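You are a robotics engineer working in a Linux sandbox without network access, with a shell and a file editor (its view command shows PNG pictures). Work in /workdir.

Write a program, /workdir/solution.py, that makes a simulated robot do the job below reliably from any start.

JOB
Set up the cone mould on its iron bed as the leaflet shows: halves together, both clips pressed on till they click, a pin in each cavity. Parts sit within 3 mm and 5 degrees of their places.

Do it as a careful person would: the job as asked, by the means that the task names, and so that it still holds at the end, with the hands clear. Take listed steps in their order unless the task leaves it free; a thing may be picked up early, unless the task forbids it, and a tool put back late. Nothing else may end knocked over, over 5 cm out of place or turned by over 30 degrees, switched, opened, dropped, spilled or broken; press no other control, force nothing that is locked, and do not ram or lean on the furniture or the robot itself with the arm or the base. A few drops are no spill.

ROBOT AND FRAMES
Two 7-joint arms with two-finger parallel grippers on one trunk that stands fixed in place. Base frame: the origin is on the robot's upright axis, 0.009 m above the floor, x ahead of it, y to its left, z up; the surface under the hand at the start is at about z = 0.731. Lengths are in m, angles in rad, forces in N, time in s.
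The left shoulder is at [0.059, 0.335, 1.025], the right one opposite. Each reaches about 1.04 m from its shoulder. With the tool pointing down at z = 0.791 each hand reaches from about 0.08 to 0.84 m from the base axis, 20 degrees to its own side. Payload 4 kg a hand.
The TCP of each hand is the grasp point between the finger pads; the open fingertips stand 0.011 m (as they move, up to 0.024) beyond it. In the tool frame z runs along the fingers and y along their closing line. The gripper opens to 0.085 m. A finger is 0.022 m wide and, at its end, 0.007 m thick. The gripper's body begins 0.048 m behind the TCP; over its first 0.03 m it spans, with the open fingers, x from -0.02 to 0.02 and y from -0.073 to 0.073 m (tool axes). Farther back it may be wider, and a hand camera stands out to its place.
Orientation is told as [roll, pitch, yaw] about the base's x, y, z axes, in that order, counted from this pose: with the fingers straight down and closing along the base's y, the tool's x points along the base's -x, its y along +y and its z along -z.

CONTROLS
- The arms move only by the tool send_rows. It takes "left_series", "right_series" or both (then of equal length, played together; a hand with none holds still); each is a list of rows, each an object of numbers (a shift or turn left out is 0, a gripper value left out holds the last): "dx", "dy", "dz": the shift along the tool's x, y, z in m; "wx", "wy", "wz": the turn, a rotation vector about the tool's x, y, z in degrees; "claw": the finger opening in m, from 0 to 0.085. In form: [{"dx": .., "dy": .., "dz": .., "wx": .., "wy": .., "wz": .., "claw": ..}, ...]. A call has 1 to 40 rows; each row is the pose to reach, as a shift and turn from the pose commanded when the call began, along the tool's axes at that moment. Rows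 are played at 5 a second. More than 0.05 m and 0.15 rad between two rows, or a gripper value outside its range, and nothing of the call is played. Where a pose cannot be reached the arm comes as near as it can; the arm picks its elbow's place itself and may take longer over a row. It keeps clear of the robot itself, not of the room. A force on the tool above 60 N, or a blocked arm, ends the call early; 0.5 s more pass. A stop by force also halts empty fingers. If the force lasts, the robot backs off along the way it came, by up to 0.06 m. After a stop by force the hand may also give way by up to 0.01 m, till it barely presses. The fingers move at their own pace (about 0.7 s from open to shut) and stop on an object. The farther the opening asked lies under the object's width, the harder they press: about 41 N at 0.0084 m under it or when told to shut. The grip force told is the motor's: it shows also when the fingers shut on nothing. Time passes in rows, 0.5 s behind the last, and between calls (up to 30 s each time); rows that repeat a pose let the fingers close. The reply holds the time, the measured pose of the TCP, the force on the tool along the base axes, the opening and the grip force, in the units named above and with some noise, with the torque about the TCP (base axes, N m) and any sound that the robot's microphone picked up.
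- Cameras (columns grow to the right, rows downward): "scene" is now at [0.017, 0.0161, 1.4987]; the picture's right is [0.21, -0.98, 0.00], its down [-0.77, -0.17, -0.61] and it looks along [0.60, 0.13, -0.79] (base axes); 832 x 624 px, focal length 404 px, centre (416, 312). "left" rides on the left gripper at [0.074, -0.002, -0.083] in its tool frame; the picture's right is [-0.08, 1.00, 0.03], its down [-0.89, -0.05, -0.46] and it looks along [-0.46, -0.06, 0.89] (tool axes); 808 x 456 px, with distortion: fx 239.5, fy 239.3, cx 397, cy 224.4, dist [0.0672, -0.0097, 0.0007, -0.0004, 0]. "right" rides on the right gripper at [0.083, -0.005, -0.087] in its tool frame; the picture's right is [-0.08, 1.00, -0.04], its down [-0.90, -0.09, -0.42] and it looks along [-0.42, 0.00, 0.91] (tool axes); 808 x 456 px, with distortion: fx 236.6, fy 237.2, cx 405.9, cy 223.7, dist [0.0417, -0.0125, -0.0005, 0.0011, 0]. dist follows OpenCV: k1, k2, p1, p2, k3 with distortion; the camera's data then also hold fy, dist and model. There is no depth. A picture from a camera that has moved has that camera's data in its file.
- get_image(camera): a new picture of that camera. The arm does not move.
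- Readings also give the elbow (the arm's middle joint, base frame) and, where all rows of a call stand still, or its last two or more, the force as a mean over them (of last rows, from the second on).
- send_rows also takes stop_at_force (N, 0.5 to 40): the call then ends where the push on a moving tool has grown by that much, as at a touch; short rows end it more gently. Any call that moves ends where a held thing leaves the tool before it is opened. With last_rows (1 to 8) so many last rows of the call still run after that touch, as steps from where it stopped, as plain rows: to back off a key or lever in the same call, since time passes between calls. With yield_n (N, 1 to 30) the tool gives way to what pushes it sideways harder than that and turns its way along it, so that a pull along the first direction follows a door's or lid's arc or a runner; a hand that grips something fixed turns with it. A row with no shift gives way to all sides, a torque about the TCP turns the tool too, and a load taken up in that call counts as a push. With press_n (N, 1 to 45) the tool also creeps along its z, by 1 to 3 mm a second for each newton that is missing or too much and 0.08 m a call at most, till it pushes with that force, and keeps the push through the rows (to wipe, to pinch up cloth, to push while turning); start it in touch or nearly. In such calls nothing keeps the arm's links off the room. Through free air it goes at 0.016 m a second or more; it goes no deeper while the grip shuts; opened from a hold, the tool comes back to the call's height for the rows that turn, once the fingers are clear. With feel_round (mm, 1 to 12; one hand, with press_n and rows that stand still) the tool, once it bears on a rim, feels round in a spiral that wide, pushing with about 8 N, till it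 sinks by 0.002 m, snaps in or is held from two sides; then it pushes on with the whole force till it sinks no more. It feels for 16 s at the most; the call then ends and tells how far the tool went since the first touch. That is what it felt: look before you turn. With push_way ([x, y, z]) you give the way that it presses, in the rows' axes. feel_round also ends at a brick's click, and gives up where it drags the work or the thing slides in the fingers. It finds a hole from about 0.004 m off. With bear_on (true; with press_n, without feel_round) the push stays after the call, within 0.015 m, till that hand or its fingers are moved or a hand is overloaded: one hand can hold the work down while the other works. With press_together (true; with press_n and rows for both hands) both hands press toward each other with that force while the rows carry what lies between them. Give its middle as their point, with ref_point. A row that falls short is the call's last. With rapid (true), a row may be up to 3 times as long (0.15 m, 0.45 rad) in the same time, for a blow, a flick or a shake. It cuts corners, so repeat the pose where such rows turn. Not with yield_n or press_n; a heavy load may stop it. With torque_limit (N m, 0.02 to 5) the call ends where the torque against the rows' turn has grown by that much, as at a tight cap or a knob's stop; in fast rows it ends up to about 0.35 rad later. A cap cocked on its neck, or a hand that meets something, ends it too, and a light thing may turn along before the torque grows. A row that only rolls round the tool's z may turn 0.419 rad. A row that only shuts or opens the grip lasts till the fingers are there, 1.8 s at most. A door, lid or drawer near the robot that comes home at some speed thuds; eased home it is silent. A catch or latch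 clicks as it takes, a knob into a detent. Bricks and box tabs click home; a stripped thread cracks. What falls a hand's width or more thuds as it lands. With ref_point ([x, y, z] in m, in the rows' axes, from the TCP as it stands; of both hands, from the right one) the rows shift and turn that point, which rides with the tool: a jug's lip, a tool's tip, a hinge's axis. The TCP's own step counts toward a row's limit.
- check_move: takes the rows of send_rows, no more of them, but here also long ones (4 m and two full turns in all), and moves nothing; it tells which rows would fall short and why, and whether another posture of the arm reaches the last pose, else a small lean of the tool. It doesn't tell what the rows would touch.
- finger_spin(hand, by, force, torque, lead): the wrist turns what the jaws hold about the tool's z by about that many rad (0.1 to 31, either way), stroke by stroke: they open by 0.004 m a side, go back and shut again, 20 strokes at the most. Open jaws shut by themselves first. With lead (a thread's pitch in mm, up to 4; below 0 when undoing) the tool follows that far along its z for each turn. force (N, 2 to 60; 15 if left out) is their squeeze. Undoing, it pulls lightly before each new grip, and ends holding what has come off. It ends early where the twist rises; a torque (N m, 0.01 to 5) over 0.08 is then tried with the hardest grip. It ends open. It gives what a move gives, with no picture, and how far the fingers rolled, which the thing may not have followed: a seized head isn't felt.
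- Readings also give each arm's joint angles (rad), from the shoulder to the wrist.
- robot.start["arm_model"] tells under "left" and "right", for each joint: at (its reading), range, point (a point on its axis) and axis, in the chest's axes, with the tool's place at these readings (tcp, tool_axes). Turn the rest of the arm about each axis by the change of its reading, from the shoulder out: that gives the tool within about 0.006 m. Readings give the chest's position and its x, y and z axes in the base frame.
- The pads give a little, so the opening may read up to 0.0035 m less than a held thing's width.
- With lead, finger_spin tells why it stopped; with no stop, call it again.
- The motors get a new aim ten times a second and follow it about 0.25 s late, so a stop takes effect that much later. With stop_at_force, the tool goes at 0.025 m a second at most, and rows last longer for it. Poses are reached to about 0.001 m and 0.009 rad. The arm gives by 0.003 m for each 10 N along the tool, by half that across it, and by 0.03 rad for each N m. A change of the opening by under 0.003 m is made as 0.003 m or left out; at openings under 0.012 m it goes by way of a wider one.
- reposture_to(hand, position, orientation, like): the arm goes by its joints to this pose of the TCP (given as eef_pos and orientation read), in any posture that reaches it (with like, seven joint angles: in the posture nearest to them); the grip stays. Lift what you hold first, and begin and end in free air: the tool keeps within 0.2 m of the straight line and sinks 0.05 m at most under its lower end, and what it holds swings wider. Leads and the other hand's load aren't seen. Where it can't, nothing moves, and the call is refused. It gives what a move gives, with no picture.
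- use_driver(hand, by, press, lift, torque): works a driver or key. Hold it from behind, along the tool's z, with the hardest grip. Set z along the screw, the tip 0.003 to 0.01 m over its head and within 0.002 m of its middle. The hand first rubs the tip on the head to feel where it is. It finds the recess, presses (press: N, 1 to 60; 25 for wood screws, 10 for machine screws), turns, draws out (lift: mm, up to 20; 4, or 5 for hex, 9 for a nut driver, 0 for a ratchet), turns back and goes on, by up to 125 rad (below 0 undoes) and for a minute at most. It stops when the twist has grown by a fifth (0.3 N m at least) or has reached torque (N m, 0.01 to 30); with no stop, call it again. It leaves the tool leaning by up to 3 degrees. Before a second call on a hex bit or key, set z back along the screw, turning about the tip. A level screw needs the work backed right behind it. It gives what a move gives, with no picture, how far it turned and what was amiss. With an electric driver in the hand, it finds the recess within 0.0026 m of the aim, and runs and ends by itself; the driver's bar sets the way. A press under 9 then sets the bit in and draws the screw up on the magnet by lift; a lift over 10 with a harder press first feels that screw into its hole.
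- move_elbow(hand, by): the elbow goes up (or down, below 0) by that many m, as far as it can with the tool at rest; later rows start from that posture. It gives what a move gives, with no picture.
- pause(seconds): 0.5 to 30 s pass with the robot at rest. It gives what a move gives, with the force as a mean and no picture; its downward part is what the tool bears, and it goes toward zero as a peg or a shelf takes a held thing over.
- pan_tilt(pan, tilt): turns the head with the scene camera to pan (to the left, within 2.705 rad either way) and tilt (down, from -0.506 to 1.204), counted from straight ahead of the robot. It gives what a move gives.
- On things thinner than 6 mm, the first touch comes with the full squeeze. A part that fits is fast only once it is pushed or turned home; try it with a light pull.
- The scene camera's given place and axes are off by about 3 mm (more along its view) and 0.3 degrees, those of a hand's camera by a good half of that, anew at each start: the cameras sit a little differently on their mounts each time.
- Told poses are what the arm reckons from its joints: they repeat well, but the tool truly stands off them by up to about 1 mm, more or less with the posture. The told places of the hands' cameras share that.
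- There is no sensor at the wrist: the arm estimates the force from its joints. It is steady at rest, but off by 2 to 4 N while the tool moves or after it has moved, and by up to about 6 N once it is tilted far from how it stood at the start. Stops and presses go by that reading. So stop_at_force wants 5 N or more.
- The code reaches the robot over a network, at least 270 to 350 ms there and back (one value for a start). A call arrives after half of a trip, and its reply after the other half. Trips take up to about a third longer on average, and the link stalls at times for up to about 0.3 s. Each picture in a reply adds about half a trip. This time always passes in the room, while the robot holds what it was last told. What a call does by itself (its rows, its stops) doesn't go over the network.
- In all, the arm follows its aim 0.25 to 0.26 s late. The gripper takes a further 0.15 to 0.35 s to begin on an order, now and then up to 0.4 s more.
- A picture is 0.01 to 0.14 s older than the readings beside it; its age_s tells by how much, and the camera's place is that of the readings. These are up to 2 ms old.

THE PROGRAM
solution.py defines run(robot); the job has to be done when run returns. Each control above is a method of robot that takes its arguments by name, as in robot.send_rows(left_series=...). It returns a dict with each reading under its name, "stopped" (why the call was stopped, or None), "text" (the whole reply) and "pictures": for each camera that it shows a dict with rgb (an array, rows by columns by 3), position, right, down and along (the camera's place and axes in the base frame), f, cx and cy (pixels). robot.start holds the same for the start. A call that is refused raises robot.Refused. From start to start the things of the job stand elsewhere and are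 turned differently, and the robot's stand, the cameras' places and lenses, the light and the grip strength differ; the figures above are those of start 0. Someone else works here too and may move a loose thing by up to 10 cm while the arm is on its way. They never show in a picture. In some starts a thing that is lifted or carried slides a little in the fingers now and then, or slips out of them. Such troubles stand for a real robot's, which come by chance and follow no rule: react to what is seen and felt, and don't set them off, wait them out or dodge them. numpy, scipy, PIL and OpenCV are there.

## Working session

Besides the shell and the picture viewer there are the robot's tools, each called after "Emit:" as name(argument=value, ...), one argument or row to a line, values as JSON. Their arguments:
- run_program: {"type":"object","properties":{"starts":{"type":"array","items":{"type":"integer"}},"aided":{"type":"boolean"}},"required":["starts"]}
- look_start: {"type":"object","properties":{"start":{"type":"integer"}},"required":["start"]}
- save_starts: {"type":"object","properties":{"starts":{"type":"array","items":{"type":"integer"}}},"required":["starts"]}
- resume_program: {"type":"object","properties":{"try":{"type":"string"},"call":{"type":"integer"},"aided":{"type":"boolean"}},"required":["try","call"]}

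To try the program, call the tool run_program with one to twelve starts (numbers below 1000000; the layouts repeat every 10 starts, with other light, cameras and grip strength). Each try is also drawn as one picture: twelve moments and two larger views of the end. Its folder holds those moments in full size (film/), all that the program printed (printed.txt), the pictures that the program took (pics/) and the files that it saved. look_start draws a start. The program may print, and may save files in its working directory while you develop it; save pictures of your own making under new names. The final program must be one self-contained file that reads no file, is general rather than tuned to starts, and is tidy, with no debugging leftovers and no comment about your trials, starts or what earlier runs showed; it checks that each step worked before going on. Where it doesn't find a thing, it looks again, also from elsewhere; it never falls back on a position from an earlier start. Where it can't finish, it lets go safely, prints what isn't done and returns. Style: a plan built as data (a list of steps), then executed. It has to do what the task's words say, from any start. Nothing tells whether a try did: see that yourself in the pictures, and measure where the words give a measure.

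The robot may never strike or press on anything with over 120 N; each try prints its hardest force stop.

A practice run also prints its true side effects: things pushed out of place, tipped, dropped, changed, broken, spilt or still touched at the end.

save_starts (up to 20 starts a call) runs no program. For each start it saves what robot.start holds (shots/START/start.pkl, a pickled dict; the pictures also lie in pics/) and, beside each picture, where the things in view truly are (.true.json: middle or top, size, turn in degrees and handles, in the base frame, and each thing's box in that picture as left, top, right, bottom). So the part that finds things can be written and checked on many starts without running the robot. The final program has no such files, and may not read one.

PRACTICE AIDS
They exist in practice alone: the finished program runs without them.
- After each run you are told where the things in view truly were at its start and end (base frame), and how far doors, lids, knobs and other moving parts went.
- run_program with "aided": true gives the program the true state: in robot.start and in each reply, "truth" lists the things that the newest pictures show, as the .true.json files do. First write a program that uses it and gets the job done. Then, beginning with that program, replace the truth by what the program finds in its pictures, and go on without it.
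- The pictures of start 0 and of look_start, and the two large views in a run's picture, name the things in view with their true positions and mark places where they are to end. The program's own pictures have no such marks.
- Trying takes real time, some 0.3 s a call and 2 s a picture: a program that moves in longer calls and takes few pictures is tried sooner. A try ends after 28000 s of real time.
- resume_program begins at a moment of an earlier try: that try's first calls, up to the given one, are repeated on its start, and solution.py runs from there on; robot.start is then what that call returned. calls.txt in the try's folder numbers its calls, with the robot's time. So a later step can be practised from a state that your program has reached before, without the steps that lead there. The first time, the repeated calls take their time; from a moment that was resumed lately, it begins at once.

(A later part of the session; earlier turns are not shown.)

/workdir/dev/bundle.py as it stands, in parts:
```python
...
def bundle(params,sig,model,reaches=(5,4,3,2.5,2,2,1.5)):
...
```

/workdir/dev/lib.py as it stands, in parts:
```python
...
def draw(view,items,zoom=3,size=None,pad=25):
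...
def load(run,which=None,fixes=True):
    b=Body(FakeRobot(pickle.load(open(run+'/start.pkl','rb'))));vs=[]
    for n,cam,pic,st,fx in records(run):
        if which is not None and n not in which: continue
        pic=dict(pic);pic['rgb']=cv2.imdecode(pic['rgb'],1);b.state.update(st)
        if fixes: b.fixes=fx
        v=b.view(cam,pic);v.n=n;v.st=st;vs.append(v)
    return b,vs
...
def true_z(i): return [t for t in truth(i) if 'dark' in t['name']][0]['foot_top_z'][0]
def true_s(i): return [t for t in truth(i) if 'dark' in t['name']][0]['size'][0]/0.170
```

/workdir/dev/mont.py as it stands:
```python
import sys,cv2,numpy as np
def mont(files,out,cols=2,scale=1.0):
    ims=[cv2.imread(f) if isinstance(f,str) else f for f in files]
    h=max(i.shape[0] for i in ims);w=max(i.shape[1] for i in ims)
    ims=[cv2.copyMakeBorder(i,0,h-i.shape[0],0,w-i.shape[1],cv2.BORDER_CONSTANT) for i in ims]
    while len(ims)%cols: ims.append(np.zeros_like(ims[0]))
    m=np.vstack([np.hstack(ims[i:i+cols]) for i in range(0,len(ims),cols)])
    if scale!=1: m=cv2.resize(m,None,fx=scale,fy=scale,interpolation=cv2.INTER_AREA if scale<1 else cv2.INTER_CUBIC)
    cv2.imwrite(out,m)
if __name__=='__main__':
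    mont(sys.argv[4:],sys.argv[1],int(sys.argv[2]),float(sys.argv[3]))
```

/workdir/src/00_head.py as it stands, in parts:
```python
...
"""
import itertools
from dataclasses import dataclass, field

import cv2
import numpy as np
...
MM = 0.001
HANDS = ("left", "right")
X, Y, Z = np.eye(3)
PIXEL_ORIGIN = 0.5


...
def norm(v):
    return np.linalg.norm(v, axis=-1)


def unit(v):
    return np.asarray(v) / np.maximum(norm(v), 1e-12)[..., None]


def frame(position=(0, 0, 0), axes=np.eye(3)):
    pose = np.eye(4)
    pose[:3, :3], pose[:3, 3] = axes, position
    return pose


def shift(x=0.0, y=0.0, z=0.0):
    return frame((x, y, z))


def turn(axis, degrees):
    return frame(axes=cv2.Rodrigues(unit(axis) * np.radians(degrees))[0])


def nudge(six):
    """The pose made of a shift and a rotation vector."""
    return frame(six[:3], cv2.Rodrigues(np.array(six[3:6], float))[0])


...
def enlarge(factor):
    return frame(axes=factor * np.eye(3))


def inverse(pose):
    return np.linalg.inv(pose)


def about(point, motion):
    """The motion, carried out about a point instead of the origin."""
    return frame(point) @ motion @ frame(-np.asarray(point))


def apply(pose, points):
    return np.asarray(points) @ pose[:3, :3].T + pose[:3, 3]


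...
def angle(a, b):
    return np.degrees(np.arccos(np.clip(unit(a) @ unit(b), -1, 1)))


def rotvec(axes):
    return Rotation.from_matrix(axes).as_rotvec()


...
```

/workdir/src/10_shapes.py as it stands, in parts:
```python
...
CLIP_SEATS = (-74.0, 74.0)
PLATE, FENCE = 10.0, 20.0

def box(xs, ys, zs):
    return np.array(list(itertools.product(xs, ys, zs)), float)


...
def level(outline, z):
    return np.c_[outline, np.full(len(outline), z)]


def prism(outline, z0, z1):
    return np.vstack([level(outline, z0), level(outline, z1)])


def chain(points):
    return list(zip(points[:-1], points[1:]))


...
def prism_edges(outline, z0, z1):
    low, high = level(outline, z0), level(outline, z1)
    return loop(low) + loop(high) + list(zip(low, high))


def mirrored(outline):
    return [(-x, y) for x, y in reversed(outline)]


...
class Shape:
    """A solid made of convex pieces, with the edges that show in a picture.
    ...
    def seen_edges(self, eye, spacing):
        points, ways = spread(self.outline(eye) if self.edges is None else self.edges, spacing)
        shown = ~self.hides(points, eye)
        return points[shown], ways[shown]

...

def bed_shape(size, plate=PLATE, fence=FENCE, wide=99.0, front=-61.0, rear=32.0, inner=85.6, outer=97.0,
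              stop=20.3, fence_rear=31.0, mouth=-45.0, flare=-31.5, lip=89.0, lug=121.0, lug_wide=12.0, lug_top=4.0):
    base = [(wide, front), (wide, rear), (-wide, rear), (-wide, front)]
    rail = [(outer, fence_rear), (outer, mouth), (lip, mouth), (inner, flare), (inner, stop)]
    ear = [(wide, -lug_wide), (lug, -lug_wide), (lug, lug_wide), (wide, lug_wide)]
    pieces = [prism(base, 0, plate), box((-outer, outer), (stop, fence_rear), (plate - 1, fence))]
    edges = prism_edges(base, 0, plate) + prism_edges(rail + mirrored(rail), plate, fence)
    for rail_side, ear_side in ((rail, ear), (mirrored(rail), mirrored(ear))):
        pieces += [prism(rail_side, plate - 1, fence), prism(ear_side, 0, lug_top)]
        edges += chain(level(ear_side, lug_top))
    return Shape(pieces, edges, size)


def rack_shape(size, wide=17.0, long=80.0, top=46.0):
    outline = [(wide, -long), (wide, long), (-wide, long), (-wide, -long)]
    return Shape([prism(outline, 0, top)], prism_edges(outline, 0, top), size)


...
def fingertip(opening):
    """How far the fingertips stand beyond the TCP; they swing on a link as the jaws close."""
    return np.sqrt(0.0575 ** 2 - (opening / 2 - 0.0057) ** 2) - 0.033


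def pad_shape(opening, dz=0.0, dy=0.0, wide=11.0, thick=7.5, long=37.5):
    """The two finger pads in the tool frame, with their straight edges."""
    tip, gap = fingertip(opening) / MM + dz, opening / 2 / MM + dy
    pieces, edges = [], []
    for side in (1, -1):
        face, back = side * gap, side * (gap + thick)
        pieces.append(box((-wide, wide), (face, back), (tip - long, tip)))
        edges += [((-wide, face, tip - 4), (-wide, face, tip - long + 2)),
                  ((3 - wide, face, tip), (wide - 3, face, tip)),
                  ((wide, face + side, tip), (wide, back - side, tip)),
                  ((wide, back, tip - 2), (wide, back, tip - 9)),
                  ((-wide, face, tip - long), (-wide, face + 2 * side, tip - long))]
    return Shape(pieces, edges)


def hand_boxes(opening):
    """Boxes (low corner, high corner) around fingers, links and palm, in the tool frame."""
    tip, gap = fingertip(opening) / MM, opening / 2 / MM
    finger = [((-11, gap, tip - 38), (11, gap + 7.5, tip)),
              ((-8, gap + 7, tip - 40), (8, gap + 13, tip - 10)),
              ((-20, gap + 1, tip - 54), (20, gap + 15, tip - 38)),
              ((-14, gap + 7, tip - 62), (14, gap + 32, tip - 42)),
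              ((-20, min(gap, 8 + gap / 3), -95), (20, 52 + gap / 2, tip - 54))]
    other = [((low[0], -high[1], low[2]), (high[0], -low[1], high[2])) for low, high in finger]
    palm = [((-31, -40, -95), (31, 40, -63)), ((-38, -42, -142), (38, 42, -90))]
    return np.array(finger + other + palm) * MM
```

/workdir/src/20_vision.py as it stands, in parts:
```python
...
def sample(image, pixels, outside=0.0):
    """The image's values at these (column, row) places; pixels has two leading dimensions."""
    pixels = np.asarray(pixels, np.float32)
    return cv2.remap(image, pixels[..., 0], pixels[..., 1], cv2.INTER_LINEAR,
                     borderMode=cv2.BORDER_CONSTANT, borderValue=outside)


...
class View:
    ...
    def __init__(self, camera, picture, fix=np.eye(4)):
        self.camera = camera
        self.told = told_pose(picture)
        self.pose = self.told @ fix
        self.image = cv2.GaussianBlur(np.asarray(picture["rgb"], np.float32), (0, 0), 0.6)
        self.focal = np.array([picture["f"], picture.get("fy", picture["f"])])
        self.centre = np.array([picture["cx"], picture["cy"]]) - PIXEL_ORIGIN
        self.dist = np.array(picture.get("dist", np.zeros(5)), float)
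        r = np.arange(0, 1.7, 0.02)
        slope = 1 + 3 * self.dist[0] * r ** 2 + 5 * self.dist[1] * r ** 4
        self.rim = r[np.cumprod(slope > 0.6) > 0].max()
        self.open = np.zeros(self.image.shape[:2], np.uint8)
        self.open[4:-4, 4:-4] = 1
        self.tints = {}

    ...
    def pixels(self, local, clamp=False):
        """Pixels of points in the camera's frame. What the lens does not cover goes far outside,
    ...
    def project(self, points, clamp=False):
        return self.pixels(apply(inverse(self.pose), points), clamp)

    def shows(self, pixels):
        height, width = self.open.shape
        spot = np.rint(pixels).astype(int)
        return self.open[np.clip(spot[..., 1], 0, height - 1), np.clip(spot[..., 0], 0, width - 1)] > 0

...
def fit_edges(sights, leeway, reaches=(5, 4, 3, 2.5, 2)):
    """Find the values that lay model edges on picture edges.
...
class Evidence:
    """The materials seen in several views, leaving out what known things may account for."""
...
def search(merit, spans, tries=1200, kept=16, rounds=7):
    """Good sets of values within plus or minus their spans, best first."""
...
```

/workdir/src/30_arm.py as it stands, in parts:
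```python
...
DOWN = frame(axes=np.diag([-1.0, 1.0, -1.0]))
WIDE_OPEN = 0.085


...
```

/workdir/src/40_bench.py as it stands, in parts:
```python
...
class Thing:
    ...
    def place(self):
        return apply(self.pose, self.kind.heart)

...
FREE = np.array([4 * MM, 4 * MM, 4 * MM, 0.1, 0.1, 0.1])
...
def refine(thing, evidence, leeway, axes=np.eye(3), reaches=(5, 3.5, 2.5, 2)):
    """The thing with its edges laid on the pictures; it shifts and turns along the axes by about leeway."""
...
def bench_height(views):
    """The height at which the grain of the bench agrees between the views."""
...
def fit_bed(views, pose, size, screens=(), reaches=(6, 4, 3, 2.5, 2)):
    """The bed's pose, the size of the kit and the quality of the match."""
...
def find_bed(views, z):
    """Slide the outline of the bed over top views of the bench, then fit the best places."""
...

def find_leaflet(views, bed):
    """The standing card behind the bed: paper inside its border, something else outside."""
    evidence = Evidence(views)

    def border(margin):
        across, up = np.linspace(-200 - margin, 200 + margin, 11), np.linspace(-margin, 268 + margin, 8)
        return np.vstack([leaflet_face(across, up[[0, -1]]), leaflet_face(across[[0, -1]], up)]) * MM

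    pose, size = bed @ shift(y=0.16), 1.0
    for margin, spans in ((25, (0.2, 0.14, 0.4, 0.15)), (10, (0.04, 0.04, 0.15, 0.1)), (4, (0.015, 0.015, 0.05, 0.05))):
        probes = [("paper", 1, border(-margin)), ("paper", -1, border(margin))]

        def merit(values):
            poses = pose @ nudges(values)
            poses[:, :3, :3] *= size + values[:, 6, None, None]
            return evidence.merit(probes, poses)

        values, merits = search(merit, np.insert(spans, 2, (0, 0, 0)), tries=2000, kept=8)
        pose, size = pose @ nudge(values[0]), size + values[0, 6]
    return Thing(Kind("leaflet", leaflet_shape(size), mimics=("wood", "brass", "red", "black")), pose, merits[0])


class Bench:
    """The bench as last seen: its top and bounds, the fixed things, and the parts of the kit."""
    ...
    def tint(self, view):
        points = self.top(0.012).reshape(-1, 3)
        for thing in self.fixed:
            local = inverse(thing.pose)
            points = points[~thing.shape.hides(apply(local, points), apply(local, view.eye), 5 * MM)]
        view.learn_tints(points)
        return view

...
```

View /workdir/pics/a.png

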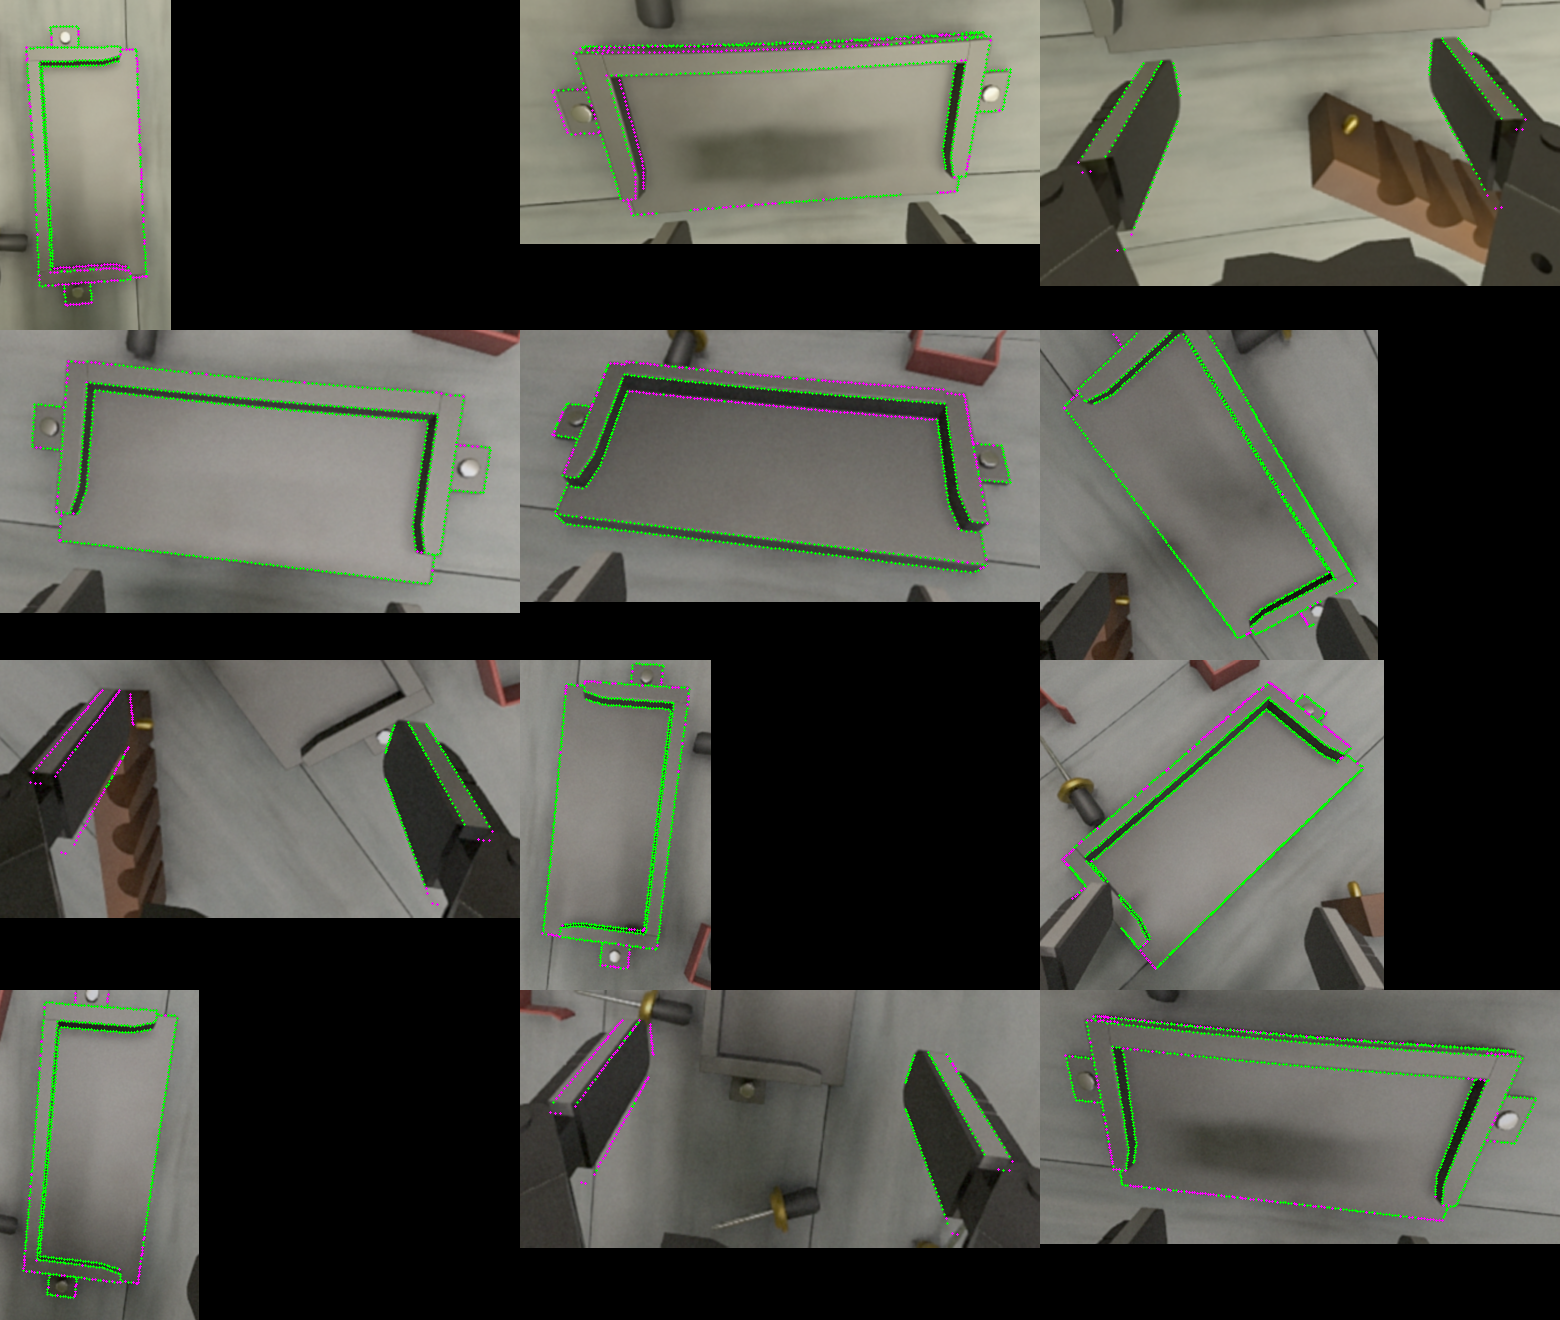

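```bash
cd /workdir && python3 - <<'E'
import re
s=open('src/10_shapes.py').read()
a=s.index('def bed_shape');b=s.index('def rack_shape')
s=s[:a]+'''def bed_shape(size):
    base = [(98.8, -61.7), (98.8, 31.6), (-98.8, 31.6), (-98.8, -61.7)]
    rail = [(86.2, 30.4), (97, 30.4), (97, -46), (89.6, -46), (86.2, -32.6), (86.2, 20.3)]
    ear = [(98.8, -12), (121.6, -12), (121.6, 11.4), (98.8, 11.4)]
    pieces = [prism(base, 0, PLATE), box((-86.2, 86.2), (20.3, 30.1), (PLATE - 1, FENCE))]
    edges = prism_edges(base, 0, PLATE)
    edges += [((-86.2, y, z), (86.2, y, z)) for y, z in ((20.3, PLATE), (20.3, FENCE), (30.1, FENCE))]
    for rail_side, ear_side in ((rail, ear), (mirrored(rail), mirrored(ear))):
        pieces += [prism(rail_side, PLATE - 1, RAIL), prism(ear_side, 0, 3.8)]
        edges += chain(level(rail_side, PLATE)) + chain(level(rail_side, RAIL)) + chain(level(ear_side, 3.8))
    return Shape(pieces, edges, size)


'''+s[b:]
s=s.replace("PLATE, FENCE = 10.0, 20.0","PLATE, RAIL, FENCE = 10.0, 19.3, 21.5")
a=s.index('def pad_shape');b=s.index('def hand_boxes')
s=s[:a]+'''def pad_shape(opening):
    """The two finger pads in the tool frame, with their straight edges."""
    tip, gap = fingertip(opening) / MM, opening / 2 / MM + 0.2
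    root, pieces, edges = tip - 37.4, [], []
    for side in (1, -1):
        face, seam, back = side * gap, side * (gap + 1.55), side * (gap + 6.7)
        pieces.append(box((-11, 11), (face, back), (root, tip)))
        edges += [((x, y, tip - 5), (x, y, root + 2)) for x, y in ((-11, face), (11, seam), (11, back))]
        edges += [((-6, face, tip), (6, face, tip)), ((11, seam, root), (11, back, root)),
                  ((-11, face, root), (-11, face + 2 * side, root))]
    return Shape(pieces, edges)


'''+s[b:]
open('src/10_shapes.py','w').write(s)
s=open('src/20_vision.py').read()
s=s.rstrip()+'''


def camera_fix(views, mount):
    """How a hand's camera is off its told mount, from where the wide open pads show in its views."""
    view, pads = copy.copy(views[0]), pad_shape(WIDE_OPEN)
    view.image, view.open = np.mean([each.image for each in views], axis=0), np.ones_like(view.open)
    points, ways = pads.seen_edges(mount[:3, 3], MM)
    points, ways = apply(inverse(mount), points), ways @ mount[:3, :3]
    normals = unit(view.pixels(points + MM * ways) - view.pixels(points))[:, ::-1] * (1, -1)
    grey = cv2.GaussianBlur(np.log(view.image.mean(2) + 8), (0, 0), 1.0)
    slopes = cv2.merge([cv2.Sobel(grey, cv2.CV_32F, 1, 0), cv2.Sobel(grey, cv2.CV_32F, 0, 1)])

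    def merit(shifts):
        return np.sqrt(np.abs((sample(slopes, view.pixels(points - shifts[:, None])) * normals).sum(-1))).mean(1)

    rough = frame(search(merit, np.full(3, 6 * MM), tries=5000)[0][0])
    fit = fit_edges([(pads, view, lambda v: inverse(mount @ rough @ nudge(v)), ())], [MM] * 3 + [0.001] * 3, (2.5, 2, 1.5))
    return rough @ nudge(fit.values)


'''
open('src/20_vision.py','w').write(s)
s=open('src/00_head.py').read()
s=s.replace("import itertools\n","import copy\nimport itertools\n").replace("PIXEL_ORIGIN = 0.5\n","WIDE_OPEN = 0.085\n")
open('src/00_head.py','w').write(s)
s=open('src/20_vision.py').read().replace("- PIXEL_ORIGIN","- 0.5");open('src/20_vision.py','w').write(s)
s=open('src/30_arm.py').read().replace("WIDE_OPEN = 0.085\n","");open('src/30_arm.py','w').write(s)
E
cat > dev/ex6.py <<'E'
from lib import *
for st in (20,21,22,23,24,27,29):
    b,vs=load(f'runs/006_start{st}')
    for h in HANDS:
        f=camera_fix([v for v in vs[:7] if v.camera==h],b.mounts[h]);print(st,h,(f[:3,3]*1e3).round(2),np.degrees(rotvec(f[:3,:3])).round(2))
        for v in vs:
            if v.camera==h:v.pose=v.told@f
    pose,size,q=find_bed(vs[:7],bench_height(vs[:7]))
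    print('   ',pose[:3,3]*1e3,'%.3f %.2f'%(size,q),true_z(st),'%.3f'%true_s(st))
    for sel in (vs[1:7],vs[7:],[v for v in vs[7:] if v.camera=='left'],vs[1:7]+[vs[7]]+[v for v in vs[7:] if v.camera=='right'][:1]):
        p,s,q=fit_bed(sel,pose,size);print('   ',p[:3,3]*1e3,'%.3f %.2f'%(s,q))
E
python3 dev/ex6.py
```

```text
20 left [-0.18  0.07 -2.61] [-0.  0. -0.]
20 right [1.01 3.21 1.07] [-0.01 -0.01 -0.02]
    [638.659  -80.6426 731.7642] 1.016 0.62 0.731 1.012
    [638.6806 -80.6975 731.8855] 1.015 0.60
    [637.8019 -81.1254 732.2466] 1.010 0.60
    [637.6275 -81.3414 731.5761] 1.012 0.76
    [638.4696 -81.0156 731.9154] 1.012 0.63
21 left [-1.19 -0.58  2.8 ] [-0. -0. -0.]
21 right [ 0.01 -1.76  2.45] [0.   0.01 0.01]
    [633.6591 -10.8987 731.7034] 0.986 0.68 0.731 0.982
    [633.6768 -10.7593 731.6598] 0.986 0.66
    [633.4176 -11.5442 732.6428] 0.981 0.62
    [633.4789 -11.6346 732.8088] 0.980 0.71
    [633.8117 -11.2994 731.8182] 0.982 0.64
22 left [ 0.5  -0.77  0.54] [ 0.   -0.01 -0.01]
22 right [-1.25  0.59 -2.1 ] [-0. -0.  0.]
    [651.2338 -99.1974 739.0887] 1.005 0.67 0.739 1.006
    [651.2742 -99.0826 739.2727] 1.005 0.66
    [651.2301 -98.1628 738.6952] 1.004 0.73
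    [651.0424 -98.0678 738.8823] 1.002 0.76
    [651.1561 -98.3852 739.1173] 1.000 0.69
23 left [-0.11  0.16 -0.55] [ 0.   -0.01 -0.02]
23 right [-0.03  2.05 -3.01] [-0.   -0.01 -0.01]
    [710.8332 159.0261 728.9656] 0.936 0.63 0.732 0.929
    [710.8948 159.1505 729.0523] 0.937 0.65
    [710.0396 159.4234 732.5616] 0.924 0.63
    [709.9984 159.4914 732.2437] 0.926 0.67
    [710.6632 159.4474 729.3909] 0.939 0.65
24 left [-0.84 -1.24  0.85] [0.   0.01 0.02]
24 right [ 0.78  0.63 -2.28] [0.   0.01 0.01]
    [684.6863 -44.2483 749.8829] 1.042 0.72 0.749 1.041
    [684.6471 -44.3403 749.9201] 1.042 0.70
    [684.5412 -43.5731 748.7563] 1.043 0.61
    [683.7361 -44.3645 748.9705] 1.037 0.74
    [684.5541 -43.9349 749.7224] 1.039 0.65
27 left [-1.   -1.06  1.09] [ 0.   -0.01 -0.01]
27 right [ 0.09  0.49 -2.2 ] [-0.    0.    0.01]
    [690.1827 106.1817 741.096 ] 0.938 0.56 0.741 0.935
    [690.4216 106.4707 740.7161] 0.941 0.58
    [690.6547 106.2936 738.575 ] 0.938 0.65
    [690.6547 106.2936 738.575 ] 0.938 0.65
    [690.4052 106.1806 740.2878] 0.933 0.58
29 left [-0.65 -0.98  1.59] [0.   0.01 0.01]
29 right [ 0.88  1.47 -1.1 ] [-0.01  0.    0.01]
    [662.481  -47.788  738.5907] 0.928 0.64 0.74 0.929
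    [662.5354 -48.0683 738.835 ] 0.929 0.66
    [661.9131 -46.8823 740.2851] 0.923 0.61
    [661.634  -46.5247 740.237 ] 0.924 0.73
    [662.4676 -47.6645 738.9126] 0.929 0.63
```

```bash
cd /workdir && python3 - <<'E'
s=open('src/40_bench.py').read()
a=s.index('def find_leaflet')
s=s[:a]+'''def agree_on_bed(views, pose, size, pivots):
    """The bed's pose and size, with a small turn of each camera about its pivot that makes the views agree."""
    cameras, shape = list(pivots), bed_shape(size)

    def moved(v):
        return pose @ shift(*v[:3]) @ turn(Z, v[3])

    def swivel(v, camera):
        return about(pivots[camera], nudge(np.r_[0, 0, 0, v[5:].reshape(-1, 3)[cameras.index(camera)]]))

    def in_camera(v, i):
        sag = frame(v[5:].reshape(-1, 3)[len(cameras) + i])
        return inverse(sag @ views[i].pose @ swivel(v, views[i].camera)) @ moved(v) @ enlarge(1 + v[4])

    leeway = [3 * MM] * 3 + [2, 0.03] + [0.003] * 3 * len(cameras) + [0.4 * MM] * 3 * len(views)
    fit = fit_edges([(shape, view, partial(in_camera, i=i), ()) for i, view in enumerate(views)], leeway)
    return moved(fit.values), size * (1 + fit.values[4]), {camera: swivel(fit.values, camera) for camera in cameras}


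'''+s[a:]
open('src/40_bench.py','w').write(s)
s=open('src/00_head.py').read()
s=s.replace("from dataclasses import dataclass, field\n","from dataclasses import dataclass, field\nfrom functools import partial\n")
open('src/00_head.py','w').write(s)
E
cat > dev/ex6.py <<'E'
from lib import *
out={}
for st in (20,21,22,23,24,27,29):
    b,vs=load(f'runs/006_start{st}')
    for h in HANDS:
        f=camera_fix([v for v in vs[:7] if v.camera==h],b.mounts[h])
        for v in vs:
            if v.camera==h:v.pose=v.told@f
    pose,size,q=find_bed(vs[:7],bench_height(vs[:7]))
    print(st,pose[:3,3]*1e3,'%.3f %.2f'%(size,q),true_z(st),'%.3f'%true_s(st))
    piv={h:inverse(b.mounts[h])[:3,3] for h in HANDS};piv['scene']=np.zeros(3)
    R=[v for v in vs[7:] if v.camera=='right']
    for sel in (vs[:7],vs[:8]+R[:1],vs[:9]+R[:2],vs):
        p,s,f=agree_on_bed(sel,pose,size,piv);print('   ',p[:3,3]*1e3,'%.3f'%(s),*[np.degrees(rotvec(x[:3,:3])).round(2) for x in f.values()])
    out[st]=(p,s,[v.pose@f[v.camera] for v in vs])
pickle.dump(out,open('dev/cal6.pkl','wb'))
E
python3 dev/ex6.py
```

```text
20 [638.659  -80.6426 731.7642] 1.016 0.62 0.731 1.012
    [638.2104 -81.7547 730.7868] 1.015 [-0.01  0.03 -0.16] [-0.21  0.19 -0.11] [-0.03  0.16 -0.05]
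    [638.252  -81.2408 730.7132] 1.015 [ 0.   -0.02 -0.16] [-0.21  0.13 -0.11] [-0.03  0.13 -0.03]
    [637.5608 -81.4319 731.1928] 1.013 [-0.11  0.03 -0.13] [-0.37  0.09 -0.09] [-0.04  0.14 -0.04]
    [637.8637 -81.0348 731.0846] 1.014 [-0.05 -0.01 -0.13] [-0.33  0.03 -0.11] [-0.03  0.11 -0.04]
21 [633.6591 -10.8987 731.7034] 0.986 0.68 0.731 0.982
    [633.4701 -11.4229 732.5016] 0.985 [-0.12  0.12  0.02] [ 0.04 -0.    0.09] [ 0.03 -0.05 -0.02]
    [633.8184 -11.3524 730.83  ] 0.985 [-0.09  0.01 -0.03] [0.06 0.12 0.1 ] [-0.01 -0.06 -0.01]
    [633.3921 -11.2298 731.0435] 0.983 [-0.23 -0.02 -0.04] [0.   0.1  0.05] [-0.02 -0.07 -0.02]
    [633.5825 -11.3399 731.5168] 0.983 [-0.16  0.03 -0.01] [0.05 0.11 0.07] [ 0.01 -0.06 -0.02]
22 [651.2338 -99.1974 739.0887] 1.005 0.67 0.739 1.006
    [650.1226 -98.6209 738.4048] 1.006 [-0.05 -0.12  0.08] [-0.26 -0.04  0.07] [-0.02 -0.11  0.05]
    [650.9161 -98.2044 738.2597] 1.005 [-0.   -0.15  0.01] [-0.17 -0.1   0.07] [ 0.01 -0.14  0.06]
    [650.433  -98.0653 738.4246] 1.005 [-0.14 -0.15 -0.01] [-0.27 -0.11  0.07] [-0.01 -0.14  0.05]
    [651.0621 -98.117  738.3273] 1.005 [ 0.01 -0.14  0.02] [-0.17 -0.09  0.1 ] [ 0.01 -0.15  0.05]
23 [710.8332 159.0261 728.9656] 0.936 0.63 0.732 0.929
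    [710.6607 158.1907 730.5236] 0.936 [-0.04  0.24 -0.08] [ 0.01 -0.11 -0.02] [0.05 0.33 0.02]
    [710.7473 158.5148 730.1557] 0.936 [-0.03  0.19 -0.03] [ 0.   -0.11 -0.03] [0.04 0.32 0.02]
    [710.3879 158.6958 730.8599] 0.934 [-0.1   0.19 -0.02] [-0.08 -0.17 -0.02] [0.05 0.3  0.02]
    [710.1008 158.7416 730.953 ] 0.932 [-0.13  0.2  -0.03] [-0.09 -0.17 -0.03] [0.04 0.3  0.01]
24 [684.6863 -44.2483 749.8829] 1.042 0.72 0.749 1.041
    [683.761  -44.8012 748.7564] 1.039 [ 0.02 -0.15  0.29] [-0.22  0.11  0.08] [-0.08  0.1  -0.02]
    [684.2935 -44.4417 748.5378] 1.040 [ 0.09 -0.2   0.27] [-0.18  0.1   0.1 ] [-0.07  0.07 -0.03]
    [683.8006 -44.1644 748.7158] 1.039 [-0.05 -0.18  0.25] [-0.28  0.07  0.09] [-0.08  0.06 -0.03]
    [684.3179 -44.0229 748.6854] 1.040 [ 0.06 -0.2   0.23] [-0.21  0.05  0.11] [-0.06  0.05 -0.04]
27 [690.1827 106.1817 741.096 ] 0.938 0.56 0.741 0.935
    [690.2606 106.4759 738.9193] 0.939 [ 0.02 -0.18  0.14] [-0.1   0.15 -0.02] [-0.22 -0.07 -0.01]
    [690.5255 106.3705 738.7872] 0.939 [ 0.03 -0.16  0.1 ] [-0.08  0.16  0.  ] [-0.22 -0.06  0.  ]
    [690.1265 106.185  738.9321] 0.938 [-0.07 -0.11  0.06] [-0.12  0.17 -0.01] [-0.23 -0.05  0.  ]
    [690.4911 106.2853 738.5343] 0.938 [-0.02 -0.12  0.08] [-0.1   0.19  0.01] [-0.22 -0.06 -0.  ]
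29 [662.481  -47.788  738.5907] 0.928 0.64 0.74 0.929
    [660.9971 -47.5474 739.4315] 0.930 [0.01 0.   0.16] [-0.28 -0.18  0.04] [0.07 0.08 0.03]
    [662.0033 -47.3203 738.9748] 0.929 [ 0.09 -0.04  0.09] [-0.18 -0.18  0.1 ] [0.09 0.07 0.04]
    [661.525  -47.0973 739.4021] 0.929 [-0.04 -0.02  0.08] [-0.3  -0.24  0.09] [0.08 0.06 0.04]
    [661.6876 -47.0876 739.3779] 0.927 [ 0.01 -0.01  0.1 ] [-0.26 -0.22  0.1 ] [0.09 0.06 0.03]
```

```bash
cd /workdir && cat > dev/ex7.py <<'E'
from lib import *
from bundle import bundle
from scipy.optimize import minimize
C=pickle.load(open('dev/cal6.pkl','rb'));F=pickle.load(open('dev/found.pkl','rb'))
ims=[]
for st in (20,22,23,24,29):
    b,vs=load(f'runs/006_start{st}')
    pose,size,ps=C[st]
    for v,p in zip(vs,ps):v.pose=p
    B=Bench(pose,size)
    for v in vs:B.tint(v)
    T=[p for n,p in F[st%10][2] if n=='rack'][0]
    T=shift(*apply(T,(0,0,.023))[:2],B.z)@frame(axes=pose[:3,:3])
    def model(p):
        sh=rack_shape(size,p['w'],p['l'],p['t'])
        return [(sh,v,inverse(v.pose)@T@shift(p['x']*MM,p['y']*MM)@turn(Z,p['yaw'])) for v in vs]
    p,S,e=bundle(dict(w=17.,l=80.,t=46.,x=0.,y=0.,yaw=0.),dict(w=3,l=5,t=3,x=3,y=5,yaw=2),model,(9,8,7,6,5,4,3,2,2))
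    TR=T@shift(p['x']*MM,p['y']*MM)@turn(Z,p['yaw'])
    print(st,size,{k:round(float(x),1) for k,x in p.items()},e,(inverse(pose)@TR)[:3,3])
    if st in(20,24):
      for v in vs[1:4]:ims.append(draw(v,[(S[0][0],TR)],size=(390,300)))
      for n,P in F[st%10][2]:
        if n in('pin','clip'):
            t=refine(Thing(B.kinds[n],P),Evidence(vs),FREE)
            v=min([v for v in vs if v.shows(v.project(apply(t.pose,t.shape.corners))).all()],key=lambda v:norm(v.eye-t.place))
            t=refine(t,Evidence([v]),FREE/20);print('  ',n,round(t.quality,2),round((t.place[2]-B.z)*1e3,1),angle(t.pose[:3,2],Z).round(1),B.kinds[n].rests[0][2,3].round(4))
            ims.append(draw(v,[(t.shape,t.pose)],size=(390,300),pad=8))
mont(ims[:16],'pics/a.png',4)
E
python3 dev/ex7.py
```

```text
20 1.0138922162663337 {'w': 16.9, 'l': 75.1, 't': 45.6, 'x': 1.8, 'y': -1.2, 'yaw': -0.2} 0.3458749240042389 [-0.2702  0.0139  0.    ]
   clip 0.56 8.9 91.4 0.0081
   clip 0.42 8.6 89.1 0.0081
   pin 0.65 14.7 103.8 0.0133
   pin 0.55 13.7 102.5 0.0133
   pin 0.21 15.7 109.4 0.0133
   pin 0.31 12.0 104.8 0.0133
22 1.0049949726596128 {'w': 16.8, 'l': 83.0, 't': 46.0, 'x': -0.8, 'y': 1.6, 'yaw': -0.2} 0.3692879870437399 [-0.2701  0.0226  0.    ]
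23 0.9318342656952295 {'w': 17.0, 'l': 80.8, 't': 45.7, 'x': 1.6, 'y': -1.5, 'yaw': -0.1} 0.3308521167500554 [-0.2703  0.0217  0.    ]
24 1.040033344167485 {'w': 16.8, 'l': 79.2, 't': 46.0, 'x': 1.2, 'y': -5.2, 'yaw': 0.0} 0.44892844651698055 [-0.2696  0.0184  0.    ]
   clip 0.62 8.4 92.5 0.0083
   clip 0.53 7.8 91.0 0.0083
   pin 0.35 13.1 102.7 0.0136
   pin 0.55 52.5 8.4 0.0136
   pin 0.36 10.4 102.4 0.0136
   pin 0.53 13.4 102.6 0.0136
29 0.9274313804910967 {'w': 16.9, 'l': 84.2, 't': 46.2, 'x': -0.2, 'y': 1.6, 'yaw': 0.2} 0.47653085302897513 [-0.2704  0.0238  0.    ]
```

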